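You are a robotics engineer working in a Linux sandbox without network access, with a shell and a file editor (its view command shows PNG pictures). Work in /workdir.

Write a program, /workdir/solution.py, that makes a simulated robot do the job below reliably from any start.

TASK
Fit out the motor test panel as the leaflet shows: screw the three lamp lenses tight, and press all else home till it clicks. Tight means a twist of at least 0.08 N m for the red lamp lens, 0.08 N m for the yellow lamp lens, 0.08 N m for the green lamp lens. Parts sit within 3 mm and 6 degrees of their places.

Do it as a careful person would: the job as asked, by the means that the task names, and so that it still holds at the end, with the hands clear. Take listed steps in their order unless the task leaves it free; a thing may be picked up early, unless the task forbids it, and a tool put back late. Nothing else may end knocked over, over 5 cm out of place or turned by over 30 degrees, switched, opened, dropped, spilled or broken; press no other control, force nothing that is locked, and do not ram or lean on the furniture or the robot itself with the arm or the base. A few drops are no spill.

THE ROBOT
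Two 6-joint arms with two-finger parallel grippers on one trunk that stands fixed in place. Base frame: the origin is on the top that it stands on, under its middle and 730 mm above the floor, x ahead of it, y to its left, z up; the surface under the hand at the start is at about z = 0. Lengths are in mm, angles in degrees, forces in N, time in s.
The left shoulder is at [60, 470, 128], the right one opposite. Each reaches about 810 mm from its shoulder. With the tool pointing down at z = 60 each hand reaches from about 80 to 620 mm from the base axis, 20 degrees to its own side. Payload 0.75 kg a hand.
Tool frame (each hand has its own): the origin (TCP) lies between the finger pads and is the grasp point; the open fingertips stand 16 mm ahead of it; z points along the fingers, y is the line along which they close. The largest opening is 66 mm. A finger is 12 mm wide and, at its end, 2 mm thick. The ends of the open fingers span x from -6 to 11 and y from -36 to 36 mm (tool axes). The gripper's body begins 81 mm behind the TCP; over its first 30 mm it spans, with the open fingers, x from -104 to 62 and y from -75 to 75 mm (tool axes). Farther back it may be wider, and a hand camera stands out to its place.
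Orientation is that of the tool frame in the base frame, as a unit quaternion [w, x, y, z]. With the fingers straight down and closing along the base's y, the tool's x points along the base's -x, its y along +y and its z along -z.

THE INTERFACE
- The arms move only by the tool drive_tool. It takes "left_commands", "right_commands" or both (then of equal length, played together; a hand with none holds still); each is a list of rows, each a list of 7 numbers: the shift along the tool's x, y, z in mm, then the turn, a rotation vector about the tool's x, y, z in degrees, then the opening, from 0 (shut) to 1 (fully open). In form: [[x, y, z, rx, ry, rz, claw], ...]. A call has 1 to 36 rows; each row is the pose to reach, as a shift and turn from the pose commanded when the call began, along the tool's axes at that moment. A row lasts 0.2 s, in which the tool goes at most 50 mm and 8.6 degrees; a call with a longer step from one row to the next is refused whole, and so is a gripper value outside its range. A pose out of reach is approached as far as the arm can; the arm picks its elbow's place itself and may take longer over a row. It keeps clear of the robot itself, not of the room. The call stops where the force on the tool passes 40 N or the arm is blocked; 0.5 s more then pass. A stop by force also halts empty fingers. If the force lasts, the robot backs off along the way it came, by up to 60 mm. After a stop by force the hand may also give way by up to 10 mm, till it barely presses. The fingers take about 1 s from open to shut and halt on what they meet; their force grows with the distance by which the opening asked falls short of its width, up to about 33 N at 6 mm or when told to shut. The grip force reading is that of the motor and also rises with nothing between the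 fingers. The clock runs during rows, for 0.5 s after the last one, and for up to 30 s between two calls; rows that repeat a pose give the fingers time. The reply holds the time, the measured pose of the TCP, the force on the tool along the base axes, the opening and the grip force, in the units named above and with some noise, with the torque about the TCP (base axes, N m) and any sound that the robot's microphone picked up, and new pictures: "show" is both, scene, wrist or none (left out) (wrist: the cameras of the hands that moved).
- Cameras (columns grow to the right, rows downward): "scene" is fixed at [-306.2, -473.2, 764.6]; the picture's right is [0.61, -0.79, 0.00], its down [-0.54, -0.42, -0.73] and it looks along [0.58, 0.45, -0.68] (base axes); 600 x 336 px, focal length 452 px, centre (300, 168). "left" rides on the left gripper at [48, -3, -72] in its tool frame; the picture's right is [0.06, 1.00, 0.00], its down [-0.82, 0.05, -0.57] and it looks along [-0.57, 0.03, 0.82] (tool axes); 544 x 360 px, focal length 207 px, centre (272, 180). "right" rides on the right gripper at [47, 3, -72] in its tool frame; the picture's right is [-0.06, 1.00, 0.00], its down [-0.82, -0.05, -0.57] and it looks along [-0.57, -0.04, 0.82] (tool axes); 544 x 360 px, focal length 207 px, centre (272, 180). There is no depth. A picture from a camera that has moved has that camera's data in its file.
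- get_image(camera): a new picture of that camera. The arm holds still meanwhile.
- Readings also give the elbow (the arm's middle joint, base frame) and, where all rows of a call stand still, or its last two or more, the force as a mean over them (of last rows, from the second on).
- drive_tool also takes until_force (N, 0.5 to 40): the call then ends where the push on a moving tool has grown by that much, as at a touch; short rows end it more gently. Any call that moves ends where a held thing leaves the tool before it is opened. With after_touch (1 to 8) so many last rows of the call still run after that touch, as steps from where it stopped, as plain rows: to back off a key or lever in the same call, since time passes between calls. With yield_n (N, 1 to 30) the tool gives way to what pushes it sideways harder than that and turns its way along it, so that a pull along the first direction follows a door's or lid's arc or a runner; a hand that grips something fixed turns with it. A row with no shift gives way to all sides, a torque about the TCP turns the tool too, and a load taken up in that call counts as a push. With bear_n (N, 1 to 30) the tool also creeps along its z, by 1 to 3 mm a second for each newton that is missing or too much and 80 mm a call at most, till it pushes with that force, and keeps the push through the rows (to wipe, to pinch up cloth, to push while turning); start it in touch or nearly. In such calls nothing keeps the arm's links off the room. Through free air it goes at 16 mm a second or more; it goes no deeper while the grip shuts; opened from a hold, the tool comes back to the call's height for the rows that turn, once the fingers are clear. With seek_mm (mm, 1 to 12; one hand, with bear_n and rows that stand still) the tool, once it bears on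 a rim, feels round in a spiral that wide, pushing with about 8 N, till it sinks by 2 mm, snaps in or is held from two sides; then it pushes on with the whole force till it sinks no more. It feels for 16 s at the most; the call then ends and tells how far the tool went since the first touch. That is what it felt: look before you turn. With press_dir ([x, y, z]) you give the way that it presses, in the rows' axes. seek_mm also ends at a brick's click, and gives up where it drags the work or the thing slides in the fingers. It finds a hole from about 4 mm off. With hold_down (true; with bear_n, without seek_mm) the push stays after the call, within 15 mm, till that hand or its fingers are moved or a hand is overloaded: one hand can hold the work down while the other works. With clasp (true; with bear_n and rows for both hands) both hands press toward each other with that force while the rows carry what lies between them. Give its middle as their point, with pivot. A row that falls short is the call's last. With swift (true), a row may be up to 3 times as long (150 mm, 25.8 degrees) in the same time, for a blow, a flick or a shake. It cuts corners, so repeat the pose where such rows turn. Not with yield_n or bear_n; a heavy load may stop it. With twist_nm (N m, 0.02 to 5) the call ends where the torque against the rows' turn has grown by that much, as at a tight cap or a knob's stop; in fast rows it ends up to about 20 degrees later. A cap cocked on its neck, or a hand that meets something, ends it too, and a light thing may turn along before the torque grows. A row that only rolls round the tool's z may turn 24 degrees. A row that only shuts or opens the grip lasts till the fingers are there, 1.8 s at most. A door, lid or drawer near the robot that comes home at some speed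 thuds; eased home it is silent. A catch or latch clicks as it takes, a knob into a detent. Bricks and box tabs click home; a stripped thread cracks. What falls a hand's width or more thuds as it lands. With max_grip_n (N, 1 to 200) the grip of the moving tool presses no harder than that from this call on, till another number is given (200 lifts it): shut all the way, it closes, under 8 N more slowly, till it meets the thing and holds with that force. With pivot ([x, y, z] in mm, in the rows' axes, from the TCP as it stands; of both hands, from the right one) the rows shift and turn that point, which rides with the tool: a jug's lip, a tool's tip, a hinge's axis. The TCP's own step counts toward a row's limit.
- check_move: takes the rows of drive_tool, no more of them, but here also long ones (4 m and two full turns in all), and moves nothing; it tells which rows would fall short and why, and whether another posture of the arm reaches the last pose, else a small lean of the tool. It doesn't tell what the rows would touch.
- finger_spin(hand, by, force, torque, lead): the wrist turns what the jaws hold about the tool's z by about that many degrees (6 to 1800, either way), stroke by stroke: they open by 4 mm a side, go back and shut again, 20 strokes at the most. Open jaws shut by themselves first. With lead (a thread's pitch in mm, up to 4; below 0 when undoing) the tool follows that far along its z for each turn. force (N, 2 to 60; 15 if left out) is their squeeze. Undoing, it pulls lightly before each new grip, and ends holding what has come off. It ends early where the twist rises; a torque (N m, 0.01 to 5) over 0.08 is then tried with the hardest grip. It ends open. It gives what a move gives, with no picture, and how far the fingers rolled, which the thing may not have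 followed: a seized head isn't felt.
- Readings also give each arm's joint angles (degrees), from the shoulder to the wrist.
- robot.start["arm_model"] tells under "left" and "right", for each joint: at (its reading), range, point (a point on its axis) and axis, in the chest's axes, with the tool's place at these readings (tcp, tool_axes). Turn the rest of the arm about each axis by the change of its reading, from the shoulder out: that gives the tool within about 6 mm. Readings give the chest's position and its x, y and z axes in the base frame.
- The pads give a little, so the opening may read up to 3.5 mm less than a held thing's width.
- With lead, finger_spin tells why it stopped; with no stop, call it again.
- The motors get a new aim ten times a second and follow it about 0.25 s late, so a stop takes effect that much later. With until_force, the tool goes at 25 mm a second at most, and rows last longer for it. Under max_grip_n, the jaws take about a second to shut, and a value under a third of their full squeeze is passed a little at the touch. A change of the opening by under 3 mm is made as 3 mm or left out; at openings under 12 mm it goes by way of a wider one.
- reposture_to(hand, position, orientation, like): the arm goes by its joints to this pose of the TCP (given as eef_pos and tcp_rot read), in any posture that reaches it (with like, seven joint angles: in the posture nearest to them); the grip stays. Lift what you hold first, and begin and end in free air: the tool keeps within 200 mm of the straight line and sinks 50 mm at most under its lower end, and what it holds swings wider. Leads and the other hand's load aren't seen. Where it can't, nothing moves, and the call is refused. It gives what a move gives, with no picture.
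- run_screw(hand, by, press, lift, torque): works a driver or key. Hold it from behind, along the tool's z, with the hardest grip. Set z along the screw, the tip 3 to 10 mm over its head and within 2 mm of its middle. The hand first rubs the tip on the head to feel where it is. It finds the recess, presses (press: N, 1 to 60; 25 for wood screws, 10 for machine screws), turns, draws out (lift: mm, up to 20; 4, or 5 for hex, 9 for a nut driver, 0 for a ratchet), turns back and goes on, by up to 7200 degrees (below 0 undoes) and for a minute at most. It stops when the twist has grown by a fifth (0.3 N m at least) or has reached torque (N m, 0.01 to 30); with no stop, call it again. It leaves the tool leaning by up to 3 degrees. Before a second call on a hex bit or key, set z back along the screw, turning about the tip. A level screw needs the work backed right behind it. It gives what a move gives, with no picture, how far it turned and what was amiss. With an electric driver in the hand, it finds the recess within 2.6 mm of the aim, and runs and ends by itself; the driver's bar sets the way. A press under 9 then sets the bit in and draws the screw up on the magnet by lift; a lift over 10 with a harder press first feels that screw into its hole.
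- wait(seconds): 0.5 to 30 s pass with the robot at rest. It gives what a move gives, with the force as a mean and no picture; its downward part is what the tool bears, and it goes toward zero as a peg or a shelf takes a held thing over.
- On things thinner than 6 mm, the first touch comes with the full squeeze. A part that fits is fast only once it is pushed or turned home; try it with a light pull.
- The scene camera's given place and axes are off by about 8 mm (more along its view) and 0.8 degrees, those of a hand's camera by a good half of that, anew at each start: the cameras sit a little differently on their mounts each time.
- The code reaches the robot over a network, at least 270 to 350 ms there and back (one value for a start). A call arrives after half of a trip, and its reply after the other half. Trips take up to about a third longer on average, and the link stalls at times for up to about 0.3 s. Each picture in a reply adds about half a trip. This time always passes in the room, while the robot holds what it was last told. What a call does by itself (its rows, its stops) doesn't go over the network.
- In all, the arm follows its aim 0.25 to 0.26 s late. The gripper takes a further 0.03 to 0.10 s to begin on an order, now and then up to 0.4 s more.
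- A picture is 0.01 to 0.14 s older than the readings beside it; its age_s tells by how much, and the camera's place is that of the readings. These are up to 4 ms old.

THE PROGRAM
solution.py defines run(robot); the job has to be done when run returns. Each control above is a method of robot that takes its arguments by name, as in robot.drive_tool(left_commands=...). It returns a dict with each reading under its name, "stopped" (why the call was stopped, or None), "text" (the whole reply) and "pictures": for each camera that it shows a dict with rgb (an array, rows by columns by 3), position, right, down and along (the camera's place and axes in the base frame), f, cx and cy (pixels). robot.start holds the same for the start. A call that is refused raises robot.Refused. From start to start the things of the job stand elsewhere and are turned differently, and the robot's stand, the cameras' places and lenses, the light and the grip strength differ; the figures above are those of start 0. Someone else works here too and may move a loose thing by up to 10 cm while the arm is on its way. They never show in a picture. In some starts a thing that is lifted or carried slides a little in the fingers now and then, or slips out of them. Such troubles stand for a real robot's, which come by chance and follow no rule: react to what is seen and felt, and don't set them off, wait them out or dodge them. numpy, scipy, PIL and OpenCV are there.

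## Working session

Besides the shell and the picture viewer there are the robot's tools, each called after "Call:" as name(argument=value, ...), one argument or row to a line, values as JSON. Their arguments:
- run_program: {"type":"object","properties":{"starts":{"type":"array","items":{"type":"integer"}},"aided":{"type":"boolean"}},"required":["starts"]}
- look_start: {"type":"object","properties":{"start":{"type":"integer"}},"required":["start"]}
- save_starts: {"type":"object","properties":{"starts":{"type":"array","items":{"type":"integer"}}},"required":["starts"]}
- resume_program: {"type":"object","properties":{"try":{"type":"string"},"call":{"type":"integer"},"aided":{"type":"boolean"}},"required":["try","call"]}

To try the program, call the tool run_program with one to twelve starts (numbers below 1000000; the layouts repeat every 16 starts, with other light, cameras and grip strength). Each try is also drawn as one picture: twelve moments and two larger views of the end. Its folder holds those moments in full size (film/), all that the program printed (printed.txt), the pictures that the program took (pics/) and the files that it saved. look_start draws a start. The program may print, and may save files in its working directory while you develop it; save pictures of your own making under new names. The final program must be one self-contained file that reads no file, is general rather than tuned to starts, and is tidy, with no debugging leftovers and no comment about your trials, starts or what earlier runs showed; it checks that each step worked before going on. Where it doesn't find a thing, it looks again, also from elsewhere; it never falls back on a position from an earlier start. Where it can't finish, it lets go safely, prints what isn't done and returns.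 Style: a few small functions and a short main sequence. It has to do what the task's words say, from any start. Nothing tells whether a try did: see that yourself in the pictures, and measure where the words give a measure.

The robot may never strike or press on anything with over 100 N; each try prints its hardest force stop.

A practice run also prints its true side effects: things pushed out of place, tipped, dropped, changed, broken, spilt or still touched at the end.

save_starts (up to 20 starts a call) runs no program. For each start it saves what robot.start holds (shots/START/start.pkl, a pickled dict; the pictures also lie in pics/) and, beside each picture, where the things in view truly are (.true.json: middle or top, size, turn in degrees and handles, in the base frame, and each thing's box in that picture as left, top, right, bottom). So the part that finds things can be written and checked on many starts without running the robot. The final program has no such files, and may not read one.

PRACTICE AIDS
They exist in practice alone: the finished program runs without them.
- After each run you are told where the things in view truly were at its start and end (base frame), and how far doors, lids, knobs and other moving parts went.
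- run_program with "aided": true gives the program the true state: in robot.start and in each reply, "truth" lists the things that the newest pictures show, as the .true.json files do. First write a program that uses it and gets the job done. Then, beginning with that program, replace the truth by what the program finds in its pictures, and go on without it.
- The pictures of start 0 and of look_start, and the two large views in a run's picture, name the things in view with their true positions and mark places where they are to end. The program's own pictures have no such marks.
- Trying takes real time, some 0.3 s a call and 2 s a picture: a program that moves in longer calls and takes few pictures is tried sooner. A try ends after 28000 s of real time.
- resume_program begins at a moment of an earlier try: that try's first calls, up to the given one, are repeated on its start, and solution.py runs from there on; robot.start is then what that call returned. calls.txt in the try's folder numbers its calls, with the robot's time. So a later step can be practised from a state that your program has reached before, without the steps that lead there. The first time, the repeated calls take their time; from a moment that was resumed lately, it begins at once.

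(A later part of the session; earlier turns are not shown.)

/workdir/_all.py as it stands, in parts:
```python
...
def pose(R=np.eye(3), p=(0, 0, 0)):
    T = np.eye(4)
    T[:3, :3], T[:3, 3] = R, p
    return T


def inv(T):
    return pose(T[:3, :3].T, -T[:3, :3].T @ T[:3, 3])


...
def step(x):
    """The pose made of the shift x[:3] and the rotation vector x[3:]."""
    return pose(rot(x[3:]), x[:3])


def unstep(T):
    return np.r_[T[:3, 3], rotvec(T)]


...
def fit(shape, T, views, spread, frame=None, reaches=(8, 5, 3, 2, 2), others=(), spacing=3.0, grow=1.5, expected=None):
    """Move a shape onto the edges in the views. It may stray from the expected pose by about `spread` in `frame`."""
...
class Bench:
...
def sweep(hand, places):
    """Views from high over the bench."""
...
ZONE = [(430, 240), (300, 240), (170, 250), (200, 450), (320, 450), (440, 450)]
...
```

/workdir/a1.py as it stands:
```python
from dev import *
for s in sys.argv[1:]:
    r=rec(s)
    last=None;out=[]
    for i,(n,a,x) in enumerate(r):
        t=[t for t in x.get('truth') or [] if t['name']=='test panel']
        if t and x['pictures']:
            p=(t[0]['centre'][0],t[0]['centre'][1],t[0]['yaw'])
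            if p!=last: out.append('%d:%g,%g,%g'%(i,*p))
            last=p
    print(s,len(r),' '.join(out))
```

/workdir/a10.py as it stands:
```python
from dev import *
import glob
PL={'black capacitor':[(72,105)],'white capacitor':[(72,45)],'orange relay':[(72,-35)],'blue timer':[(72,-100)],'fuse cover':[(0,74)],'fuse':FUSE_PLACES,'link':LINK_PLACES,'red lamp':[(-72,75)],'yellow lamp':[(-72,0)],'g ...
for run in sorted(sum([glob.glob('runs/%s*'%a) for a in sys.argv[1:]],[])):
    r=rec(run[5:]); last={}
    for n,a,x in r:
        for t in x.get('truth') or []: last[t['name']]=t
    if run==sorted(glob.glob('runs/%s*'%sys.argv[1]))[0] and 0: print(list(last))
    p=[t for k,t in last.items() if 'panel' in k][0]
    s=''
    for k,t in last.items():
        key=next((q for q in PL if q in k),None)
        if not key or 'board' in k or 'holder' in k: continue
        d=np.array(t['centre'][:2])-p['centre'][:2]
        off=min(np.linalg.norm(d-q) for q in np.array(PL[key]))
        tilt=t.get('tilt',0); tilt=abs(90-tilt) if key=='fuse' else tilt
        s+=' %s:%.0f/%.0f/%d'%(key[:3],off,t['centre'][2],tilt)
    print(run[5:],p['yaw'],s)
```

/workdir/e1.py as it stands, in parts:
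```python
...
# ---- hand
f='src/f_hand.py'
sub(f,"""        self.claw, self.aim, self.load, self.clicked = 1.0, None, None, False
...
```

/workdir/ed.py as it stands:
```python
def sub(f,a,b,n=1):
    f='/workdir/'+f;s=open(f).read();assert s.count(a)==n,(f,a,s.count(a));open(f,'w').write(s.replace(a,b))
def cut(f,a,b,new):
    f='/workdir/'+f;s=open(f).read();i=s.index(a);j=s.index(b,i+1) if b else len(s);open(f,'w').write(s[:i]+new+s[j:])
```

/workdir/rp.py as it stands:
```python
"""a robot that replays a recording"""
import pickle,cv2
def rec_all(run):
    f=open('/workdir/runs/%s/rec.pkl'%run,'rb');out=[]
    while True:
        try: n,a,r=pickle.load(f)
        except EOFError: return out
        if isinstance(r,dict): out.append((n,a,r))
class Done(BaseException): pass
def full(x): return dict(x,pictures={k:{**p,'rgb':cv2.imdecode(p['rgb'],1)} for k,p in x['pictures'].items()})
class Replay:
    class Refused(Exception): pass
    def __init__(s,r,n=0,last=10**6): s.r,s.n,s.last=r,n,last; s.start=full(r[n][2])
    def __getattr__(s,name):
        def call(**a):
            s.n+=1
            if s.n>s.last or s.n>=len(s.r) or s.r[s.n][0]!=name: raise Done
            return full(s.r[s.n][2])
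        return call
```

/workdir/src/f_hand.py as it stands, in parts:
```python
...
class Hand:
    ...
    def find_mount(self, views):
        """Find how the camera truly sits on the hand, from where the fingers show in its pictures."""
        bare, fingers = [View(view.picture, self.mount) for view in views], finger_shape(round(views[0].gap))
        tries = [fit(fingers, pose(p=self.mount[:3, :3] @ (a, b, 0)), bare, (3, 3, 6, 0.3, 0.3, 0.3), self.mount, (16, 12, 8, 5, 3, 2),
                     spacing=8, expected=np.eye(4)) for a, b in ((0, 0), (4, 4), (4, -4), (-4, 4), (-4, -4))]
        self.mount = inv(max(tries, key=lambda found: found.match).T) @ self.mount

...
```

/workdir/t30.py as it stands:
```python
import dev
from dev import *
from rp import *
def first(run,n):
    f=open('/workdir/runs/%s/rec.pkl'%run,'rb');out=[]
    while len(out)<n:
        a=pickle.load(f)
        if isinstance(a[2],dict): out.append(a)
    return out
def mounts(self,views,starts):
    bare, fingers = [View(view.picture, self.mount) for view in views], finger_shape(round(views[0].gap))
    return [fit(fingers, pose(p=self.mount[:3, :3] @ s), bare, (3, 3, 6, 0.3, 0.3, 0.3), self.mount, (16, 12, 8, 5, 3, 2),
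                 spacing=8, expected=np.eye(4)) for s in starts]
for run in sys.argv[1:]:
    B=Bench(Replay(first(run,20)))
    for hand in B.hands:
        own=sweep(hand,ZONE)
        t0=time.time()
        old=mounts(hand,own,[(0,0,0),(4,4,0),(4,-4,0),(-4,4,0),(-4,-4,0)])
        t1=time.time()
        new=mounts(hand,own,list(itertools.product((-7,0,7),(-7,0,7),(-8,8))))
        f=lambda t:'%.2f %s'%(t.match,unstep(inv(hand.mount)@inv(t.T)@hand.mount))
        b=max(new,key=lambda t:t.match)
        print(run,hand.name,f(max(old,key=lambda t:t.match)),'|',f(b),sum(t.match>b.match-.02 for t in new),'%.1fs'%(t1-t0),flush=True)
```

```bash
cd /workdir; cp -r src old/src_016b; python - <<'E'
from ed import *
sub('src/f_hand.py',"""        tries = [fit(fingers, pose(p=self.mount[:3, :3] @ (a, b, 0)), bare, (3, 3, 6, 0.3, 0.3, 0.3), self.mount, (16, 12, 8, 5, 3, 2),
                     spacing=8, expected=np.eye(4)) for a, b in ((0, 0), (4, 4), (4, -4), (-4, 4), (-4, -4))]
""","""        tries = [fit(fingers, pose(p=self.mount[:3, :3] @ off), bare, (3, 3, 7, 0.3, 0.3, 0.3), self.mount, (16, 12, 8, 5, 3, 2), spacing=8,
                     expected=np.eye(4)) for off in itertools.product((-9, -3, 3, 9), (-9, -3, 3, 9), (-20, -10, 0, 10, 20))]
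""")
E
cat > t31.py <<'E'
import dev
from dev import *
from rp import *
from t30 import first
rng=np.random.default_rng(1)
for run in ['016_start99','016_start101','015_start80','016_start105','015_start92']:
    B=Bench(Replay(first(run,20)))
    for hand in B.hands:
        own=sweep(hand,ZONE)
        t0=time.time();hand.find_mount(own);t1=time.time()
        M=hand.mount;out=[]
        for k in range(3):
            off=rng.choice([-1,1],3)*(rng.uniform(0,10),rng.uniform(0,10),rng.uniform(10,25))
            hand.mount=M@step(np.r_[off,rng.normal(0,.4,3)])
            hand.find_mount(own);out.append(np.linalg.norm(unstep(inv(M)@hand.mount)[:3]))
        print(run,hand.name,np.array(out),'%.1fs'%(t1-t0),flush=True)
E
sed -i 's/^for run in sys.argv\[1:\]:/for run in sys.argv[1:] if __name__=="__main__" else []:/' t30.py; python t31.py
```

```text
016_start99 left [0.13 0.02 0.03] 4.9s
016_start99 right [0.04 0.01 0.07] 4.9s
016_start101 left [0.05 0.11 0.11] 5.2s
016_start101 right [0.04 0.01 0.02] 4.8s
015_start80 left [0.17 0.07 0.07] 4.8s
015_start80 right [0.13 0.12 0.1 ] 4.2s
016_start105 left [0.06 0.01 0.04] 4.9s
016_start105 right [0.02 0.03 0.04] 4.9s
015_start92 left [0.05 0.03 0.06] 5.2s
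015_start92 right [0.18 0.12 0.11] 4.8s
```

```bash
cd /workdir; python a1.py $(ls runs | grep "^016"); python a10.py 016; for r in 96 97 98 100 101 102 103 104 105; do echo == $r; grep "TROUBLE\|PRESS\|GIVE\|PANEL MOVED\|SLID\|drag\|REFUSED" runs/016_start$r/notes.txt | cut -c1-150; tail -1 runs/016_start$r/notes.txt | cut -c1-80; done
```

```text
016_start100 560 0:330,50,-90
016_start101 512 0:280,100,-90
016_start102 573 0:280,0,-90
016_start103 530 0:330,0,-90
016_start104 559 0:330,50,-90
016_start105 590 0:280,-50,-90
016_start96 651 0:280,50,-90 572:280,49,-90
016_start97 614 0:280,0,-90
016_start98 600 0:280,50,-90
016_start99 1030 0:330,0,-90
016_start100 -90.0  fus:0/48/89 fus:0/54/0 bla:1/62/1 whi:0/58/0 lin:0/49/0 ora:0/62/1 blu:0/63/1 red:0/50/0 yel:0/50/0 gre:0/50/0
016_start101 -90.0  fus:1/48/87 fus:0/54/0 bla:1/63/2 whi:0/58/0 lin:0/49/0 ora:1/62/2 blu:0/63/1 red:0/50/0 yel:0/50/0 gre:0/50/0
016_start102 -90.0  fus:0/48/88 fus:0/54/0 bla:0/63/1 whi:0/58/0 lin:0/49/0 ora:0/61/0 blu:0/63/0 red:1/50/0 yel:1/50/0 gre:1/50/0
016_start103 -90.0  fus:1/48/85 fus:0/54/0 bla:1/63/3 whi:0/58/0 lin:0/49/0 ora:0/61/0 blu:0/63/0 red:0/50/0 yel:0/50/0 gre:0/50/0
016_start104 -90.0  fus:1/48/89 fus:0/54/0 bla:2/63/4 whi:0/58/0 lin:0/49/0 ora:0/61/0 blu:0/63/0 red:0/50/0 yel:0/50/0 gre:0/50/0
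016_start105 -90.0  fus:0/48/83 fus:0/54/0 bla:0/62/1 whi:0/58/0 lin:0/49/0 ora:0/61/0 blu:0/63/1 red:0/50/0 yel:0/50/0 gre:0/50/0
016_start96 -90.0  fus:1/48/85 fus:0/54/0 bla:0/62/0 whi:0/58/0 lin:0/49/0 ora:0/62/1 blu:1/63/1 red:0/50/0 yel:0/50/0 gre:0/50/0
016_start97 -90.0  fus:0/48/87 fus:0/54/0 bla:0/62/0 whi:0/58/0 lin:0/49/0 ora:0/62/1 blu:0/63/1 yel:0/50/0 gre:0/50/0 red:0/50/0
016_start98 -90.0  fus:0/49/89 fus:0/54/0 bla:0/62/1 whi:0/58/0 lin:0/49/0 ora:0/62/1 blu:0/63/1 red:0/50/0 yel:0/50/0 gre:0/50/0
016_start99 -90.0  fus:0/48/77 fus:296/31/0 bla:184/27/90 whi:198/24/90 lin:354/7/90 ora:0/61/1 blu:0/63/0 red:458/22/0 yel:243/22/0 gre:262/22/0
== 96
98 295s SLID
117 341s PRESS orange relay False
150 427s SLID
152 436s SLID
234 630s TROUBLE the fuse is not in its socket
284 752s SLID
317 832s SLID
318 838s SLID
472 1208s TROUBLE the yellow lamp lens is not in its socket
560 1408s SLID
645 1598s HOME link plug
== 97
88 276s SLID
161 447s TROUBLE the fuse is not in its socket
182 493s TROUBLE the fuse could only be put back
331 855s SLID
566 1335s PANEL MOVED
570 1350s PRESS black capacitor True
608 1451s HOME link plug
== 98
72 225s SLID
93 282s TROUBLE the right hand was stopped: stopped in row 5 (right hand): the held thing left the tool; the commanded pose is now the measured one
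107 321s drag [17.32 -10. 0. ] [0.13 1.05 1.7 0.39 -0.07 -0.04] [-3.3 -0.5 12. ]
108 323s drag [17.32 -10. 0. ] [13.43 -8.1 1.99 0.65 0.31 -0.4 ] [-9.3 -2. 8.9]
109 325s drag [17.32 -10. 0. ] [16.07 -9.97 2.26 0.17 0.03 0.01] [-5.4 -3.9 -1.3]
116 347s drag [10. -17.32 0. ] [-0.1 0.7 1.74 0.29 0.13 0.01] [2.5 -0.1 13.9]
117 350s drag [10. -17.32 0. ] [10.99 -11.94 1.73 0.73 0.13 -0.4 ] [4.2 8.5 10.8]
118 351s drag [10. -17.32 0. ] [10.56 -14.44 2.07 0.13 0.27 -0.15] [4.8 4.3 1. ]
125 372s drag [-5.18 19.32 0. ] [-0.17 0.29 1.84 0.17 0.26 0.19] [4.1 0.6 16.8]
126 375s drag [-5.18 19.32 0. ] [-6.45 16.13 1.97 -0.02 0.11 0.05] [-5.5 -8.7 13.3]
127 377s drag [-5.18 19.32 0. ] [-5.55 18.28 2.71 -0.01 -0.06 -0.03] [-5.2 -5.9 -1.7]
218 615s TROUBLE the left hand was stopped: a pose is out of reach
225 634s TROUBLE the left hand was stopped: a pose is out of reach
576 1422s PRESS link plug True
594 1466s HOME link plug
== 100
38 141s SLID
96 292s SLID
116 338s PRESS orange relay False
278 729s SLID
554 1345s HOME link plug
== 101
91 282s SLID
257 699s SLID
506 1242s HOME link plug
== 102
59 198s SLID
77 244s SLID
235 658s SLID
567 1392s HOME link plug
== 103
524 1266s HOME link plug
== 104
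101 291s PRESS orange relay False
214 555s TROUBLE the link plug is not where it was
553 1296s HOME link plug
== 105
33 131s TROUBLE the black capacitor is not where it was
68 231s TROUBLE the white capacitor does not go in
72 244s SLID
209 596s TROUBLE the grip on the link plug missed
253 719s TROUBLE the grip on the link plug missed
291 810s TROUBLE the link plug is not where it was
299 834s drag [-0. -20. 0.] [0.28 -0.23 -0. -0.03 -0.34 -0.01] [-0.6 0.2 11.4]
300 837s drag [-0. -20. 0.] [-0.3 -17.87 0.09 0.12 -0.6 -0.09] [-5.6 4.8 10. ]
301 839s drag [-0. -20. 0.] [-0.76 -19.77 0.54 0.13 -0.39 -0.17] [-9. 1.7 -1.2]
308 857s drag [10. -17.32 0. ] [0.61 -0.14 0.27 -0.08 -0.26 0.02] [-0.2 -0.2 13.4]
309 859s drag [10. -17.32 0. ] [8.61 -14.27 0.24 0.14 -0.32 -0.17] [-10.6 6.9 12. ]
310 861s drag [10. -17.32 0. ] [9.24 -16.15 0.69 -0.11 -0.32 -0.03] [-8. 3. 0.4]
468 1195s TROUBLE the green lamp lens is not where it was
475 1210s TROUBLE the fingers met something on their way to the green lamp lens
483 1228s TROUBLE the fingers met something on their way to the green lamp lens
560 1388s PRESS orange relay True
584 1444s HOME link plug
```

```bash
cd /workdir; cat src/m_seat.py src/n_main.py
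```

```text
# ---------------------------------------------------------------- pushing and screwing home
PUSHES = [(10, 0), (14, 0), (18, 0), (22, 0), (16, 2.5), (27, 0), (32, 0)]  # force, and how wide to waggle under it
HOME_WITHIN, STRAIGHT_WITHIN = 1.5, 3.5
THREAD, STROKE, TURNING_SQUEEZE, TIGHT = 1080, 310, 15, 0.16


def push_till_click(hand, tool, through):
    for force, circle in PUSHES:
        if hand.clicked or hand.push(tool, force, through, circle):
            break
        note('push', force, pose_gap(tool, hand.T), hand.force)
    hand.push(tool, 0)


def insert(hand, tool, gap):
    """Lower the held part onto its seat, feel for the way in, and push till it clicks."""
    part, through = hand.load.part, apply(tool, hand.load.T[:3, 3])
    above, hand.clicked = shifted(tool, (part.kind.entry + 4) * Z), False
    hand.line(above)
    hand.settle(above, 0.7)
    note('above', pose_gap(tool, hand.T), hand.force)
    hand.line(shifted(above, -8 * Z), 15)
    for circle in (0, 1.5, 3, 4.5):
        if hand.push(tool, 5, through, circle):
            raise Trouble(f'the {part.kind.name} was stopped over its seat')
        note('feel', circle, pose_gap(tool, hand.T), hand.force)
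        if hand.clicked or part.kind in LENSES or hand.T[2, 3] < tool[2, 3] + part.kind.entry - 2.5:
            break
    else:
        hand.load.tries_left = 0
        raise Trouble(f'the {part.kind.name} does not go in')
    if part.kind in LENSES:
        hand.push(tool, 0)
    else:
        push_till_click(hand, tool, through)
    let_go(hand, gap, 'placed')
    if hand.clicked and part.kind not in LENSES:
        part.state = 'home'


def over_seat(bench, part, seat, views):
    """How far a part stands proud of its seat, and how far askew. One that does not stand in it at all is loose again."""
    for view in views[-1:]:
        check_panel(bench, view)
    T, others, views = bench.panel.T @ seat, bench.things(part), [view.hand.renewed(view) for view in views]
    found = max((fit_part(part.kind, shifted(T, z * Z), views, others, (2, 2, 4, 4, 4, 4)) for z in (0, part.kind.entry)), key=lambda found: found.score)
    note('over seat', part.kind.name, found.match, found.count, found.T[:3, 3] - T[:3, 3], angle(found.T[:3, 2], T[:3, 2]), views=views, things=[Thing(part.shape, found.T)])
    part.T = found.T
    if found.match < 0.3 or not stands_in(part, T):
        part.state = 'loose'
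        if part.kind is FUSE:  # next time, aim a little toward the end that went down
            part.nudge = np.clip(part.nudge - np.sign(found.T[2, 2]) * found.T[:3, 2] * (0.9, 0.9, 0), -2, 2)
        raise Trouble(f'the {part.kind.name} is not in its socket')
    part.T = shifted(T, (found.T[2, 3] - T[2, 3]) * Z)
    return found.T[2, 3] - T[2, 3], angle(found.T[:3, 2], T[:3, 2])


def press_home(bench, part, seat):
    """Press a part that stands in its socket with both fingertips, till it clicks. One that was home before needs no
    second click, and is pressed only if it no longer sits low and straight."""
    height, tilt = over_seat(bench, part, seat, look_at(bench, part.middle))
    if not part.was_home or height > HOME_WITHIN + 0.7 or tilt > STRAIGHT_WITHIN:
        note('PRESS', part.kind.name, part.was_home)
        hand, tool, top = touch_top(bench, part)
        hand.clicked = False
        push_till_click(hand, tool, top)
        hand.line(shifted(hand.T, HOVER * Z))
        if not hand.clicked and min(height, over_seat(bench, part, seat, look_at(bench, part.middle))[0]) > HOME_WITHIN + 1.5 * part.was_home:
            part.state = 'loose'
            raise Trouble(f'the {part.kind.name} does not click home')
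    part.state = 'home'


def turn_stroke(hand, part, tool, gap):
    """Grip a lens and turn it as far as the wrist goes. Returns whether it came tight. The grip slips before the thread
    can strip, but slipping fingers roll off the lens, so the end of the thread is felt for in small steps."""
    hand.set_gap(0, TURNING_SQUEEZE)
    start, turned, resisted = hand.T, 0, 0
    hand.push(tool, 4)
    while turned < STROKE and resisted < 3 and hand.holds(part.kind.widths[0] + 1) and np.linalg.norm(pose_gap(start, hand.T)[:2]) < 3.5:
        by = 4 if resisted else min(np.clip(THREAD - 30 - part.turned, 8, 78), STROKE - turned)
        twist = hand.roll(by)
        turned, part.turned, resisted = turned + by, part.turned + by, resisted + (twist > TIGHT)
        note('turn', part.turned, twist, pose_gap(start, hand.T)[:3], hand.force, hand.reply[hand.name + '_torque'][2], hand.gap)
    if turned < STROKE:
        part.turned = max(part.turned, THREAD)
    note('stroke', resisted)
    hand.push(tool @ pose(rot(-hand.side * (hand.q - hand.joints(tool))[5] * Z)), 0)
    hand.set_gap(gap)
    if resisted < 3:
        hand.roll(-turned, 23)
        hand.settle(tool, 1.2, 2)
    return resisted == 3


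def screw_home(bench, part, seat):
    """Screw a lens that stands on its neck down till it is tight, with the hand's own axis on the lamp's."""
    place = (bench.panel.T @ seat)[:3, 3] + 22 * Z
    hand, tool, gap = easiest(bench, part, [pointing_down(place, yaw) for yaw in range(0, 360, 90)], part.kind.widths[0])
    tool = tool @ pose(rot((-STROKE / 2 + hand.side * hand.joints(tool)[5]) * Z))
    over_seat(bench, part, seat, [look_from(bench, hand, shifted(tool, HOVER * Z), gap)])
    tool[:2, 3] = (bench.panel.T @ seat)[:2, 3]
    hand.line(shifted(tool, 25 * Z))
    hand.line(tool, 60)
    hand.settle(tool, 0.9)
    tight = any(turn_stroke(hand, part, tool, gap) for _ in range(6))
    hand.line(shifted(hand.T, HOVER * Z))
    if over_seat(bench, part, seat, look_at(bench, part.middle))[0] > 2.4:
        part.state = 'loose'
        raise Trouble(f'the {part.kind.name} has not taken the thread')
    if not tight:
        raise Trouble(f'the {part.kind.name} is not tight yet')
    part.state = 'home'
# ---------------------------------------------------------------- the job
def make_room(bench, part, seat):
    """Free a hemmed-in part: move the neighbour that is in the way, or else the part itself."""
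    for other in sorted(bench.standing(part), key=lambda other: np.linalg.norm(other.middle - part.middle))[:3]:
        if other.state == 'loose' and np.isfinite(Plan(bench, part, seat, other).take()[0]):
            locate(bench, other)
            cost, *way = Plan(bench, other, None).take()
            if np.isfinite(cost):
                note('MOVE NEIGHBOUR', other.kind.name)
                pick(bench, other, *way)
                return deliver(bench, other, None)
    note('DRAG')
    drag_clear(bench, part)


def take_up(bench, part, seat):
    """Get a loose part into a hand, in a grip with which it can go on."""
    locate(bench, part)
    if found_in_seat(bench, part, seat, HOME_WITHIN + 1.5 * part.was_home):
        part.state = 'placed'
        return
    cost, *way = Plan(bench, part, seat).take()
    note('take', cost, way[0].name, way[1][:3, 3], angle(way[1][:3, 2], -Z), way[2], way[3])
    if np.isfinite(cost):
        pick(bench, part, *way)
    else:
        make_room(bench, part, seat)


def deliver(bench, part, seat):
    """Take a held part to its seat, or else to a place from which a better grip can be had."""
    hand = next(hand for hand in bench.hands if hand.load)
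    cost, to_seat, tool, gap = Plan(bench, part, seat if hand.load.tries_left > 0 else None).put(hand)
    note('deliver', cost, to_seat, tool[:3, 3], angle(tool[:3, 2], -Z), gap)
    hand.load.tries_left -= 1
    goal = inv(bench.panel.T) @ tool @ hand.load.T
    view = look_from(bench, hand, shifted(tool, HOVER * Z), None)
    if not look_in_hand(hand, view) and to_seat:
        hand.load.tries_left = 0
        raise Trouble(f'the {part.kind.name} is askew in the fingers')
    if to_seat:
        check_panel(bench, view)
    now = shifted(bench.panel.T @ goal @ inv(hand.load.T), part.nudge)
    if np.linalg.norm(pose_gap(tool, now)) > 9:
        raise Trouble(f'the {part.kind.name} has slid in the fingers')
    (insert if to_seat else put_down)(hand, now, gap)
    if cost == PUT_BACK_COST:
        raise Trouble(f'the {part.kind.name} could only be put back')


def recover(bench):
    """After a setback: see what the hands still hold, and lift them out of what they are among."""
    for hand in bench.hands:
        hand.read(hand.robot.wait(seconds=0.5))
        hand.shunned.append(hand.goal)
        if hand.load and hand.gap < min(hand.load.width - 5, 9):
            hand.load.part.T, hand.load.part.state, hand.load = hand.T @ hand.load.T, 'lost', None
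        elif hand.load and not hand.holds(hand.load.width):
            hand.load.width = hand.gap + 1
        if not hand.load and not hand.claw:
            hand.set_gap(max(hand.gap + 10, 24))
        if Space(bench.things()).free_room(hand, hand.q[None], hand.gap)[0] < 10:
            with contextlib.suppress(Trouble):
                hand.line(shifted(hand.T, HOVER * Z), 60)


def next_part(bench, kind, seat):
    """The part to go on with: one that is in a hand, unaccounted for or on the panel, or else the one of this kind that lies best."""
    def rank(part):
        if part.state != 'loose':
            return URGENCY.index(part.state),
        return URGENCY.index(part.state), not bench.on_panel(part.middle), part.setbacks + min(Plan(bench, part, seat).take()[0], 20) / 10
    parts = [part for part in bench.parts if part.state == 'held'] or [part for part in bench.parts if part.kind is kind and part.state != 'home']
    return min(parts, key=rank) if len(parts) > 1 else parts[0]


def fit_out(bench, kind, seat):
    """Get a part of this kind home in a seat, through changes of grip and setbacks."""
    steps = {'lost': seek, 'loose': take_up, 'held': deliver, 'placed': screw_home if kind in LENSES else press_home}
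    for _ in range(32):
        part = next_part(bench, kind, seat)
        try:
            steps[part.state](bench, part, seat if part.kind is kind else None)
        except (Trouble, bench.robot.Refused) as trouble:
            print(f'{trouble}; trying again')
            note('TROUBLE', trouble)
            part.setbacks += 1
            recover(bench)
        if part.state == 'home':
            note('HOME', kind.name)
            part.T, part.was_home = bench.panel.T @ seat, True
            return
    raise Trouble(f'giving up on the {kind.name}')


def check_over(bench):
    """Look again at the parts that stand in the open, past which the hands have been working since."""
    for part in bench.parts:
        if part.kind not in (FUSE, *LENSES):
            part.state = 'placed'
            fit_out(bench, part.kind, inv(bench.panel.T) @ part.T)


def hands_off(bench):
    """Put down what is still held, and leave both hands open and clear."""
    for hand in bench.hands:
        for _ in range(3):
            try:
                recover(bench)
                if hand.load:
                    deliver(bench, hand.load.part, None)
                park(bench, hand)
                break
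            except (Trouble, bench.robot.Refused) as trouble:
                print(trouble)


def run(robot):
    bench = Bench(robot)
    try:
        survey(bench)
        for kind in LEAFLET_ORDER:
            for seat in kind.seats:
                fit_out(bench, kind, seat)
        check_over(bench)
    except (Trouble, robot.Refused) as trouble:
        print(trouble)
    hands_off(bench)
    left = [part.kind.name for part in bench.parts if part.state != 'home']
    print('Not done: ' + ', '.join(left) if left else 'All parts are home and the lenses are tight.')
```

```bash
cd /workdir; cat src/i_space.py src/j_plan.py
```

```text
# ---------------------------------------------------------------- free space
MAP_CORNER, MAP_SIZE, CELL = np.array([-150, -840]), np.array([660, 1120]), 1.5
MARGINS = (2.5, 6, 13)


def skin(points, spacing):
    """Points all over the surface of a convex body."""
    hull = ConvexHull(points)
    found = [hull.points[hull.vertices]]
    for corners in hull.points[hull.simplices]:
        count = int(2 * np.linalg.norm(np.ptp(corners, axis=0)) / spacing) + 1
        i, j = np.triu_indices(count + 1)
        found.append(np.c_[i, j - i, count - j] @ corners / count)
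    found = np.vstack(found)
    return found[np.unique(np.round(found / spacing), axis=0, return_index=True)[1]]


BLADE = skin(finger_shape(0)[0].points, 6)
FINGERTIP = BLADE[BLADE[:, 2] > -22]
FINGER = skin(finger_shape(0)[1].points, 16)
PALM = np.vstack([skin(points, 24) for points in (
    box((-24, -77, -108), (24, 77, -77)), box((22, -18, -105), (63, 18, -62)), box((-40, -45, -240), (40, 45, -105)),
    [(x, y, z) for x, z in ((-22, -85), (-104, -100), (-122, -130), (-100, -160), (-22, -160)) for y in (-25, 25)])])


def both_fingers(points, gap):
    return np.vstack([(points + gap / 2 * Y) * (1, side, 1) for side in (1, -1)])


@functools.lru_cache(40)
def height_patches(shape, T_bytes):
    """For each solid piece of a placed shape: its cells in the map, and its height there when grown by each margin."""
    T, patches = np.frombuffer(T_bytes).reshape(4, 4), []
    for piece in (shape[k] for k in shape.solids):
        cells = (apply(T, piece.points)[:, :2] - MAP_CORNER) / CELL
        low, high = (np.clip(ends, 0, MAP_SIZE).astype(int) for ends in (cells.min(0) - 13, cells.max(0) + 14))
        x, y = (MAP_CORNER[k] + CELL * (np.arange(low[k], high[k]) + 0.5) for k in (0, 1))
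        margins = np.array(MARGINS)[:, None, None]
        top = np.full((3, len(x), len(y)), 999.0)
        bottom = -top
        for a, b, c, d in piece.planes @ inv(T):
            z = (margins - d - a * x[:, None] - b * y) / (c if abs(c) > 1e-4 else 1e-4)
            top, bottom = (top, np.maximum(bottom, z)) if c <= -1e-4 else (np.minimum(top, z), bottom)
        patches.append((np.s_[:, low[0]:high[0], low[1]:high[1]], np.where(top > bottom, top - margins, 0).astype(np.float32)))
    return patches


class Space:
    """A map of heights. What is free at one height is free straight above it too."""

    def __init__(self, things):
        self.heights = np.zeros((3, *MAP_SIZE), np.float32)
        self.heights[:, int((700 - MAP_CORNER[0]) / CELL):] = 999
        for thing in things:
            for cells, heights in height_patches(thing.shape, thing.T.tobytes()):
                self.heights[cells] = np.maximum(self.heights[cells], heights)

    def above(self, points, margin):
        """How high points are above the map, with everything in it grown sideways by one of the margins."""
        i, j = (np.clip((points[..., k] - MAP_CORNER[k]) / CELL, 0, MAP_SIZE[k] - 1).astype(int) for k in (0, 1))
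        return points[..., 2] - self.heights[margin, i, j]

    def room(self, tools, points, margin):
        """For each tool pose, the least height of these points of the hand above the map."""
        points = np.c_[points, np.ones(len(points))].astype(np.float32)
        return self.above((tools[:, :3].astype(np.float32) @ points.T).transpose(0, 2, 1), margin).min(1, initial=999)

    def arm_room(self, hand, qs, margin=2):
        elbow, wrist, _ = links(hand.side, qs)
        forearm = wrist[:, None] + np.linspace(0, 1, 7)[:, None] * (elbow - wrist)[:, None]
        return self.above(forearm[:, :, None] + 40 * np.array([X, -X, Y, -Y, -Z]), margin).min((1, 2), initial=999)

    def free_room(self, hand, qs, gap, margin=2):
        """How much room the arm, and what it holds, has to spare at each of these joint positions on its way."""
        points = np.vstack([both_fingers(FINGERTIP[::3], gap), both_fingers(FINGER, gap), PALM])
        if hand.load:
            points = np.vstack([points, apply(hand.load.T, skin(hand.load.shape.corners, 14))])
        return np.minimum(self.room(hand.tool(qs), points, margin), self.arm_room(hand, qs, margin) + 2) + 1 - MARGINS[margin]

    def room_along(self, hand, route, gap):
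        """The least room on a way. It may be as tight as its ends are, but only straight above them."""
        qs = np.vstack([np.linspace(a, b, int(np.abs(b - a).max() / 1.5) + 2) for a, b in itertools.pairwise([hand.q, *route])])
        room, tools = self.free_room(hand, qs, gap), hand.tool(qs)
        for end in (k for k in (0, -1) if room[k] < 0):
            close = self.free_room(hand, qs, gap, 0)
            aside = np.linalg.norm((tools - tools[end])[:, :2] * (60, 60, 60, 1), axis=(1, 2))
            room = np.maximum(room, np.minimum(close - min(0, close[end]), -aside / 12))
        return room.min()

    def route(self, hand, goal, gap):
        """Joint positions that lead freely to a goal: straight, or by way of higher ones."""
        ends = hand.T, hand.tool(goal)
        lifts = [[hand.joints(shifted(T, max(0, z - T[2, 3]) * Z)) for T in ends] for z in (130, 160, 190, 260)]
        hubs = [hand.joints(pointing_down((x, hand.side * y, 230))) for x, y in ((290, 150), (290, 330), (220, 230), (270, 440))]
        hubs = [np.r_[hub[:5], spin] for hub in hubs for spin in (hand.q[5], (hand.q[5] + goal[5]) / 2, goal[5])]
        best = -np.inf, None
        for via in [[], *lifts, *[[up, hub, over] for up, over in lifts[:3:2] for hub in hubs]]:
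            route = [q for q in via if joint_room(q) > -3] + [goal]
            room = self.room_along(hand, route, gap)
            if room >= -1:
                return route
            best = max(best, (room, route), key=lambda tried: tried[0])
        if best[0] < -8:
            raise Trouble(f'the {hand.name} hand finds no free way')
        return best[1]

    def flat_spots(self, radius, near, count):
        """Roomy level places on the table or on a board, some way apart, on which to put a part down."""
        heights = self.heights[0, ::4, ::4]
        x, y = np.meshgrid(*(MAP_CORNER[k] + 4 * CELL * np.arange(heights.shape[k]) for k in (0, 1)), indexing='ij')
        free = 4 * CELL * sum(cv2.distanceTransform((abs(heights - z) < 0.6).astype(np.uint8), cv2.DIST_L2, 5) for z in (0, BOARD_TOP))
        worth = np.minimum(free, radius + 40) - 0.07 * np.hypot(x - near[0], y - near[1])
        worth[(free < radius + 8) | (x < 120) | (x > 500) | (abs(y) > 560)] = -np.inf
        found = []
        while len(found) < count and worth.max() > -np.inf:
            at = np.unravel_index(worth.argmax(), worth.shape)
            found.append(np.array([x[at], y[at], heights[at]]))
            worth[np.hypot(x - x[at], y - y[at]) < 110] = -np.inf
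        return found


# ---------------------------------------------------------------- planning grips, and changes of grip
HOVER, STEEPEST, PUT_DOWN_COST, PUT_BACK_COST = 55, 57, 3.0, 100


def squarely(kind, T):
    """A round part's pose, turned about its own axis so that its y axis is level."""
    if not kind.round or abs(T[2, 2]) > 0.995:
        return T
    y = unit(np.cross(Z, T[:3, 2]))
    return pose(np.c_[np.cross(y, T[:3, 2]), y, T[:3, 2]], T[:3, 3])


def reach_and_room(hand, tools, width, space):
    """The cost of coming down from above to each tool pose round a thing of this width, and how far to open for it."""
    qs = hand.joints(tools)
    room = np.minimum(joint_room(qs), joint_room(hand.joints(tools + pose(0 * UPRIGHT, HOVER * Z) - pose(0 * UPRIGHT))) + 2)
    cost = np.where(room > 0, np.maximum(1 - room / 12, 0) ** 2 + (qs[:, 5] / 300) ** 2 + 1.2 * hand.setbacks_near(qs), np.inf)
    cost += np.clip((160 - np.linalg.norm((tools[:, :3, 3] - shoulder(hand.side))[:, :2], axis=1)) / 8, 0, 2)
    gaps = np.full(len(tools), width + 16.0)
    for points, margin, least in ((both_fingers(FINGERTIP, width + 6), 0, 0.8), (np.vstack([both_fingers(FINGER, width + 6), PALM]), 1, 4)):
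        left = np.isfinite(cost)
        room = space.room(tools[left], points, margin) - least
        cost[left] += np.where(room > 0, 0.6 * np.maximum(1 - room / (2.5 + 4 * margin), 0), np.inf)
    left = np.flatnonzero(np.isfinite(cost))
    wide = space.room(tools[left], both_fingers(np.vstack([FINGERTIP, FINGER]), width + 16), 0) > 0.8
    roomy = np.minimum(space.room(tools[left], both_fingers(FINGERTIP, width + 12), 1), space.room(tools[left], PALM, 2) - 4) > 0.8
    cost[left] += 0.5 * ~wide + 0.4 * ~roomy + np.where(space.arm_room(hand, qs[left]) > 0, 0, np.inf)
    gaps[left[~wide]] = width + 7
    return cost, gaps


class Holds:
    """For each of some grips, the best way for one hand to hold a part at a pose: cost, turn of the part and opening."""

    def __init__(self, hand, kind, T, space, grips, widths, steepest=STEEPEST):
        tools = squarely(kind, T) @ kind.spins[:, None] @ grips
        lean, slant = np.degrees([np.arccos(np.clip(-tools[..., 2, 2], -1, 1)), np.arcsin(np.minimum(abs(tools[..., 2, 1]), 1))])
        cost = np.where((lean < steepest) & (slant < 32), 0.5 * (lean / 45) ** 2 + 0.5 * (slant / 15) ** 2, np.inf)
        gaps = np.zeros(cost.shape) + widths
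        for width in set(widths):
            chosen = np.isfinite(cost) & (widths == width)
            extra, gaps[chosen] = reach_and_room(hand, tools[chosen], width, space)
            cost[chosen] += extra
        best = cost.argmin(0), np.arange(len(grips))
        self.hand, self.cost, self.tools, self.gaps = hand, cost[best], tools[best], gaps[best]


class Plan:
    """How to get a part to its seat: in one grip, or by putting it down on the way and taking it anew.
    With no seat, the part is only to be put down elsewhere."""

    def __init__(self, bench, part, seat, *apart):
        self.bench, self.part, self.kind, self.seat = bench, part, part.kind, seat
        self.space = Space(bench.things(part, *apart))
        self.stops, self.to_go = None, None

    def holds(self, hand, T):
        return Holds(hand, self.kind, T, self.space, self.kind.grips, self.kind.widths)

    def onward(self, hand):
        """For each grip, the cost of the rest of the way."""
        cost = np.full(len(self.kind.grips), np.inf) if self.seat is None else self.holds(hand, self.bench.panel.T @ self.seat).cost
        return cost if self.stops is None else np.minimum(cost, (self.tables[hand] + self.to_go[:, None]).min(0, initial=np.inf))

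    def rests(self):
        """The attitudes in which to put the part down. Unless it needs a stand for that, the one it was found in will do too."""
        kind, ups = self.kind, (self.part.T @ self.kind.spins)[:, 2, :3]
        found_in = max(kind.attitudes, key=lambda R: (ups @ R[2]).max())
        return kind.rests if kind.stands or any(R is found_in for R in kind.rests) else kind.rests + [found_in]

    def weigh_stops(self):
        """List the places to put the part down, and find the cost of going on from each."""
        kind, self.stops = self.kind, []
        space = Space(self.bench.things() + [self.part]) if self.seat is None else self.space
        for spot in space.flat_spots(np.linalg.norm(np.ptp(kind.shape.corners, axis=0)) / 2, (self.part.middle + self.bench.panel.middle) / 2, 5):
            for R in self.rests():
                for yaw in [0] if kind.round and abs(R[2, 2]) > 0.9 else range(0, 360, 30):
                    points = kind.shape.corners @ (rot(yaw * Z) @ R).T
                    self.stops.append(pose(rot(yaw * Z) @ R, spot - [*(points.min(0) + points.max(0))[:2] / 2, points[:, 2].min()]))
        for stand in (self.bench.boards[-1].T @ stand for stand in kind.stands):
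            if space.room(stand[None], skin(kind.shape.corners, 6) * (1, 1, 0), 0)[0] > -1:
                self.stops += [stand @ pose(rot(yaw * Z)) for yaw in range(0, 360, 90)]
        self.tables = {hand: np.array([self.holds(hand, T).cost for T in self.stops]).reshape(-1, len(kind.grips)) for hand in self.bench.hands}
        self.to_go = np.full(len(self.stops), PUT_DOWN_COST if self.seat is None else np.inf)
        for _ in range(0 if self.seat is None else 3):
            ways = [self.tables[hand] + kind.grip_costs + self.onward(hand) for hand in self.bench.hands]
            self.to_go = PUT_DOWN_COST + np.hstack(ways).min(1)

    def take(self):
        """The best way to take the part up: cost, hand, tool pose, width and opening."""
        ways = []
        for hand in self.bench.hands:
            holds = self.holds(hand, self.part.T)
            cost = holds.cost + self.kind.grip_costs + self.onward(hand)
            k = cost.argmin()
            ways.append((cost[k], hand, holds.tools[k], self.kind.widths[k], holds.gaps[k]))
        best = min(ways, key=lambda way: way[0])
        if best[0] > PUT_DOWN_COST + 1 and self.stops is None:
            self.weigh_stops()
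            return self.take()
        return best

    def put(self, hand):
        """The best place for the part as it truly lies in the hand: cost, whether it is the seat, tool pose and opening."""
        def way(T, to_go):
            holds = Holds(hand, self.kind, T, self.space, inv(hand.load.T)[None], np.array([hand.load.width]), STEEPEST + 6)
            return holds.cost[0] + to_go, to_go == 0, holds.tools[0], holds.gaps[0]
        ways = [] if self.seat is None else [way(self.bench.panel.T @ self.seat, 0)]
        if not ways or np.isinf(ways[0][0]):
            if self.stops is None:
                self.weigh_stops()
            ways += [way(T, min(to_go, 50)) for T, to_go in zip(self.stops, self.to_go)]
            ways.append((PUT_BACK_COST, False, self.part.T @ inv(hand.load.T), hand.load.width + 8))
        return min(ways, key=lambda way: way[0])
```

```bash
cd /workdir; cat src/c_shape.py src/d_parts.py; cat build.sh
```

```text
# ---------------------------------------------------------------- shapes, made of convex pieces
def box(low, high, round_by=0.0):
    """The corner points of a box; with round_by, of one whose edges are rounded."""
    low, high = np.array(low, float), np.array(high, float)
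    signs = np.array(list(itertools.product((-1, 1), repeat=3)))
    ways = unit(np.array([w for w in itertools.product((0, 1), repeat=3) if any(w)], float)) if round_by else np.zeros((1, 3))
    corners = (low + high) / 2 + signs * ((high - low) / 2 - round_by)
    return (corners[:, None] + round_by * signs[:, None] * ways).reshape(-1, 3)


def lathe(profile, at=(0, 0), sides=32):
    """Points of a body turned about z; profile lists (radius, z)."""
    a = np.arange(sides) * 2 * np.pi / sides
    return np.vstack([np.c_[at[0] + r * np.cos(a), at[1] + r * np.sin(a), np.full(sides, z)] for r, z in profile])


def block(middle, half, heights, round_by=0.1):
    """Points of a rectangle with rounded corners at each of the heights."""
    ring = lathe([(1, 0)], sides=12)[:, :2] @ rot(15 * Z)[:2, :2] / np.cos(np.radians(15))
    ring = round_by * ring + middle + np.sign(ring) * (np.array(half) - round_by)
    return np.vstack([np.c_[ring, np.full(12, z)] for z in heights])


class Piece:
    """A convex body, or a flat mark that shows toward `facing`. Its outline is looked for if it has a tint."""

    def __init__(self, points, tint=None, facing=None):
        self.points, self.tint, self.facing = np.asarray(points, float), tint, facing
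        self.middle = (self.points.min(0) + self.points.max(0)) / 2
        self.radius = np.linalg.norm(self.points - self.middle, axis=1).max()
        if facing is None:
            planes = ConvexHull(self.points).equations
            self.planes = planes[np.unique(planes.round(3), axis=0, return_index=True)[1]]

    def blocks(self, eye, points, grow):
        """Which points this piece, grown by so much, hides from the eye."""
        a = self.planes[:, :3] @ eye + self.planes[:, 3] - grow
        b = points @ self.planes[:, :3].T + self.planes[:, 3] - grow
        t = a / np.where(a == b, 1e-9, a - b)
        return np.where(a > 0, np.where(b < 0, t, 2), 0).max(1) < np.where((a <= 0) & (b > 0), t, 1).min(1)


class Shape(tuple):
    """The pieces of one rigid thing."""

    def __new__(cls, *pieces):
        return super().__new__(cls, pieces)

    def __init__(self, *pieces):
        self.solids = [k for k, piece in enumerate(self) if piece.facing is None]
        self.corners = np.vstack([self[k].points for k in self.solids])
        self.middle = (self.corners.min(0) + self.corners.max(0)) / 2
        self.tints = np.array([piece.tint or '' for piece in self])
        self.balls = np.array([[*self[k].middle, self[k].radius] for k in self.solids])

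    def blocks(self, eye, points, grow, owners=-1):
        """Which points are hidden from the eye by a piece that is not their own."""
        rays, to = unit(points - eye), self.balls[:, :3] - eye
        near = (to ** 2).sum(1)[:, None] - (to @ rays.T) ** 2 < (self.balls[:, 3:] + 2 * abs(grow)) ** 2
        hidden = np.zeros(len(points), bool)
        for i in np.flatnonzero(near.any(1)):
            asked = near[i] & ~hidden & (owners != self.solids[i])
            hidden[asked] = self[self.solids[i]].blocks(eye, points[asked], grow)
        return hidden


class Thing:
    def __init__(self, shape, T):
        self.shape, self.T = shape, T

    @property
    def middle(self):
        return apply(self.T, self.shape.middle)


# ---------------------------------------------------------------- the things of the job
def pins(places):
    return [Piece(lathe([(2, 0), (2, -8), (1, -9)], at, 8), 'brass') for at in places]


def holes(places, z):
    return [Piece(lathe([(2.15, z)], at, 12), 'dark', Z) for at in places]


# Panel and boards have their axes as seen from the robot: x away from it, y to the left, z up from the table.
PANEL_TOP, SOCKET_TOP, FUSE_BASE_TOP, LAMP_DISC_TOP = 33.1, 43.4, 38.6, 36.9
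LINK_PLACES = [(0, -35), (0, -70), (0, -105)]
RELAY_PLACES = [(72, -35), (72, -100)]
FUSE_PLACES = [(0, 38), (0, 74), (0, 110)]
LAMP_PLACES = [(-72, 75), (-72, 0), (-72, -75)]
RING_PLACES = [(72, 105), (72, 45)]
LINK_PINS, RELAY_PINS = np.array([(-9.5, 0), (9.5, 0)]), np.array([(9, 0), (-7, 9), (-7, -9)])
BOARD_TOP, NEST_TOP = 9.0, 20.0
NESTS, LINK_HOLDERS = [(60, -75), (-10, -75)], [(60, 85), (60, 45), (60, 5)]


def panel_shape():
    pieces = [Piece(box((-105.1, -140.1, 2.8), (105.1, 140.1, PANEL_TOP), 3.6), 'grey'),
              Piece(block(FUSE_PLACES[1], (28.9, 50.9), [PANEL_TOP, FUSE_BASE_TOP], 1), 'dark')]
    for at in LINK_PLACES:
        pieces += [Piece(block(at, (20, 11), [PANEL_TOP, SOCKET_TOP - 0.1], 2)),
                   Piece(block(at, (20, 11), [SOCKET_TOP - 0.1], 2), 'light', Z), *holes(LINK_PINS + at, SOCKET_TOP)]
    for at in RELAY_PLACES:
        pieces += [Piece(block(at, (19.9, 19.9), [PANEL_TOP, SOCKET_TOP], 2), 'dark'), *holes(RELAY_PINS + at, SOCKET_TOP + 0.1)]
    for _, y in FUSE_PLACES:
        pieces += [Piece(block((side * x, y), half, [FUSE_BASE_TOP, 49.6])) for side in (-1, 1) for x, half in ((20, (3.7, 9.9)), (27.5, (1.3, 4)))]
    for at in LAMP_PLACES:
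        pieces += [Piece(lathe([(15, LAMP_DISC_TOP)], at), 'light', Z), Piece(lathe([(15, PANEL_TOP), (15, LAMP_DISC_TOP - 0.1)], at, 16)),
                   Piece(lathe([(9.3, LAMP_DISC_TOP), (9.3, 42.7)], at, 16), 'brass'), Piece(lathe([(4, 42.7), (4, 51)], at, 8))]
    for at, r in zip(RING_PLACES, (21.35, 18.3)):
        pieces += [Piece(lathe([(r, 41.8)], at), 'light', Z), Piece(lathe([(r, PANEL_TOP), (r, 41.7)], at, 16))]
    return Shape(*pieces)


def board_shape(*fittings):
    return Shape(Piece(block((0, 0), (110, 115), [0, BOARD_TOP]), 'tan'), Piece(block((-98, 0), (9, 55), [BOARD_TOP + 0.1]), 'grey', Z), *fittings)


def capacitor_shape(r, height, band, band_tint, tint, top_tint):
    return Shape(Piece(lathe([(r + 0.1, z) for z in band]), band_tint), Piece(lathe([(r - 1.6, height + 0.2)]), top_tint, Z),
                 Piece(lathe([(r - 0.5, 0), (r, 0.7), (r, height - 0.7), (r - 0.5, height)]), tint))


def relay_shape(tint, *extras):
    return Shape(Piece(box((-16.9, -16.9, 5), (16.9, 16.9, 44), 1.8), tint), Piece(box((-16.8, -16.8, 0), (16.8, 16.8, 6.1), 0.8), 'dark'),
                 Piece(block((-11, 0), (4, 12.7), [44.5]), 'white', Z), Piece(box((-17.1, -14.1, 25.3), (-17, 14.1, 34.7)), 'grey', -X),
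                 *pins(RELAY_PINS), *extras)


def lens_shape(tint):
    profile = [(12.5, 0), (13.4, 16.7), (12.9, 19), (11.6, 21.1), (9.45, 22.9), (6.7, 24.3), (3.5, 25.1), (0.7, 25.4)]
    return Shape(Piece(lathe(profile, sides=24), tint), Piece(lathe([(9.6, -0.1)], sides=24), 'dark', -Z))


@functools.lru_cache(None)
def finger_shape(gap):
    """Both fingers in the tool's axes: the blade, whose outline is known well, and the bulge behind it."""
    blade = [(-1.4, -0.1, 16), (8.5, -0.1, 16), (-1.4, 1.75, 16), (8.5, 1.75, 16), (18.5, 23.9, -34), (18.5, 5.3, -34),
             (-32.85, 8.8, -70), (-32.85, 28.8, -70), (18.5, 23.9, -70)]
    bulge = [(x, y, z) for x, z, far in [(-20, -32, 24), (18, -32, 24), (27, -40, 33), (28, -60, 36), (20, -85, 36), (-20, -85, 36)]
             for y in (12, far)]
    return Shape(*[Piece((np.array(points) + gap / 2 * Y) * (1, side, 1), tint)
                   for side in (1, -1) for points, tint in ((blade, 'dark'), (bulge, None))])


PANEL = panel_shape()
FUSE_BOARD = board_shape(*[Piece(block((x, y), (4.5, 11), [BOARD_TOP, 23])) for x in (-25, -65) for y in (5, -40, -85)])
RELAY_BOARD = board_shape(*[Piece(block(at, (21, 21), [BOARD_TOP, NEST_TOP])) for at in NESTS],
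                          *[Piece(block(at, (20, 11), [BOARD_TOP, NEST_TOP])) for at in LINK_HOLDERS],
                          *holes([pin + at for at in LINK_HOLDERS for pin in LINK_PINS], NEST_TOP + 0.1))
LEAFLET = Shape(Piece([(x, y, z) for x, z in ((-96, 0), (50, 265), (96, 0)) for y in (-210, 210)], 'white'))
TRUNK = Shape(Piece(lathe([(60, 0), (60, 400)])),
              *[Piece(lathe([(r, 0), (r, top)], (60, y))) for y in (-470, 470) for r, top in ((116, 20), (106, 142), (78, 200))])

UPRIGHT, LYING, FLAT, OVERTURNED = np.eye(3), rot(90 * Y), rot(90 * X), rot(180 * X)
ROUND, HALF_TURN, KEYED = range(0, 360, 15), (0, 180), (0,)
ALONG_X, ALONG_Y, ALONG_Z = rot(-90 * Z) @ DOWN, DOWN, FLAT  # the line along which the fingers close
LEANS = [0, 20, -20, 35, -35, 40, -40, 45, -45, 50, -50, 55, -55, 70, -70, 90, -90]


def grips(R, width, heights, leans, depths, cost=0.0):
    """Ways to hold a part, as (tool pose in its axes, width, cost). The tool is turned by R and then leans. Its pads
    close on the point of the part's axis at one of the heights, which lies so deep behind the fingertips."""
    found = []
    for (i, height), lean, depth, roll in itertools.product(enumerate(heights), leans, depths, (0, 180)):
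        turned, pad = R @ rot(lean * Y) @ rot(roll * Z), (3.5 * min(1, 6 / depth), 0, 16 - depth)
        found.append((pose(turned, height * Z - turned @ pad), width, cost + 0.1 * i + 0.6 * (1 - depth / max(depths)) ** 2))
    return found


class Kind:
    """A sort of part. Its first piece has the tint by which it is spotted. It may be found in any of the attitudes, and
    put down in the rests or on the stands. Its entry is how high over its seat it is when it first meets the socket."""

    def __init__(self, name, shape, spins, attitudes, rests, holds, seats, entry, stands=()):
        self.name, self.shape, self.attitudes, self.rests, self.entry = name, shape, attitudes, rests, entry
        self.spins = np.array([pose(rot(spin * Z)) for spin in spins])
        self.round, self.patch = len(spins) > 2, np.prod(np.sort(np.ptp(shape[0].points, axis=0))[[0, 2]])
        self.grips, self.widths, self.grip_costs = map(np.array, zip(*holds))
        self.seats, self.stands = seats, [pose(p=(*at, NEST_TOP)) for at in stands]


def seats_at(places, z, R=UPRIGHT):
    return [pose(R, (*at, z)) for at in places]


def capacitor(name, shape, place):
    width, _, height = np.ptp(shape.corners, axis=0)
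    holds = grips(ALONG_Y, width, height * np.array([0.6, 0.45, 0.75]), LEANS + [180, 135, -135], (14, 10, 6))
    holds += grips(ALONG_Z, height, [height / 2], [0], (8, 4), 2)
    return Kind(name, shape, ROUND, [LYING, UPRIGHT, OVERTURNED], [UPRIGHT, LYING], holds, seats_at([place], PANEL_TOP), 8.7)


def relay(name, shape, place):
    sides = [LYING @ rot(turn * Z) for turn in (0, 90, 180, 270)]
    holds = [grip for closing in (ALONG_X, ALONG_Y) for grip in grips(closing, 34, (25, 18, 33), LEANS, (14, 8))]
    return Kind(name, shape, KEYED, sides + [UPRIGHT], sides, holds, seats_at([place], SOCKET_TOP), 9, NESTS)


def lens(tint, place):
    holds = grips(ALONG_Y, 27, (12, 15, 9), LEANS + [180, 135, -135, 130, -130, 140, -140], (8, 5, 3))
    return Kind(tint + ' lamp lens', lens_shape(tint), ROUND, [UPRIGHT, LYING, OVERTURNED], [UPRIGHT, LYING], holds, seats_at([place], LAMP_DISC_TOP), 5.8)


BLACK_CAPACITOR = capacitor('black capacitor', capacitor_shape(17.8, 59.6, (26.7, 45.1), 'yellow', 'dark', 'light'), RING_PLACES[0])
WHITE_CAPACITOR = capacitor('white capacitor', capacitor_shape(15, 51.7, (23.6, 38.1), 'blue', 'white', None), RING_PLACES[1])
RELAY = relay('orange relay', relay_shape('orange'), RELAY_PLACES[0])
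TIMER = relay('blue timer', relay_shape('blue', Piece(lathe([(7.2, 44), (7.2, 47.9)], (5, 0), 16), 'dark')), RELAY_PLACES[1])
FUSE = Kind('fuse', Shape(*[Piece(lathe([(6.7, -z), (6.7, z)], sides=16), tint) for z, tint in ((3.5, 'red'), (16, 'white'), (25.3, 'grey'))]),
            ROUND, [LYING], [LYING],
            grips(ALONG_Y, 13.5, (0, 6, -6, 12, -12), (90, 70, 110, 50, 130), (5.5, 4, 2.5)) + grips(ALONG_Z, 51, [0], [0], (5, 3), 1),
            seats_at(FUSE_PLACES, FUSE_BASE_TOP + 9.4, LYING), 8.6)
COVER = Kind('fuse cover', Shape(Piece(box((-6.5, -20, 27), (6.5, 20, 43.2), 2), 'dark'), Piece(box((-32.2, -54.1, 0), (32.2, 54.1, 28)), 'smoky')),
             HALF_TURN, [UPRIGHT], [UPRIGHT], grips(ALONG_X, 13, [37], (0, 20, -20, 35, -35), [6]), seats_at(FUSE_PLACES[1:2], PANEL_TOP), 5.5)
LINK = Kind('link plug', Shape(Piece(box((-15.7, -6.5, 0), (15.7, 6.5, 19.3), 1.2), 'red'), *pins(LINK_PINS)), HALF_TURN,
            [FLAT, UPRIGHT, LYING, OVERTURNED], [FLAT],
            grips(ALONG_X, 31.5, (10, 13), LEANS + [180, 135, -135], (7, 4.5, 3, 1)) + grips(ALONG_Y, 13, [10], LEANS, (7, 4.5), 0.3)
            + grips(ALONG_Z, 19.3, [9.7], (0, 20, -20, 180, 160, -160), (3, 1), 1),
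            seats_at(LINK_PLACES, SOCKET_TOP), 9)
LENSES = [lens(tint, place) for tint, place in zip(('red', 'yellow', 'green'), LAMP_PLACES)]
LEAFLET_ORDER = [BLACK_CAPACITOR, WHITE_CAPACITOR, RELAY, TIMER, FUSE, COVER, LINK, *LENSES]


#!/bin/bash
# build.sh x1.py : experiment build; build.sh : final build
cd /workdir
if [ -n "$1" ]; then cat src/[a-w]_*.py src/y_rec.py "$@" > solution.py; else cat src/[a-w]_*.py | grep -v '^ *note(' > solution.py; fi
python3 -c "import ast;ast.parse(open('solution.py').read())" && wc -l solution.py
```

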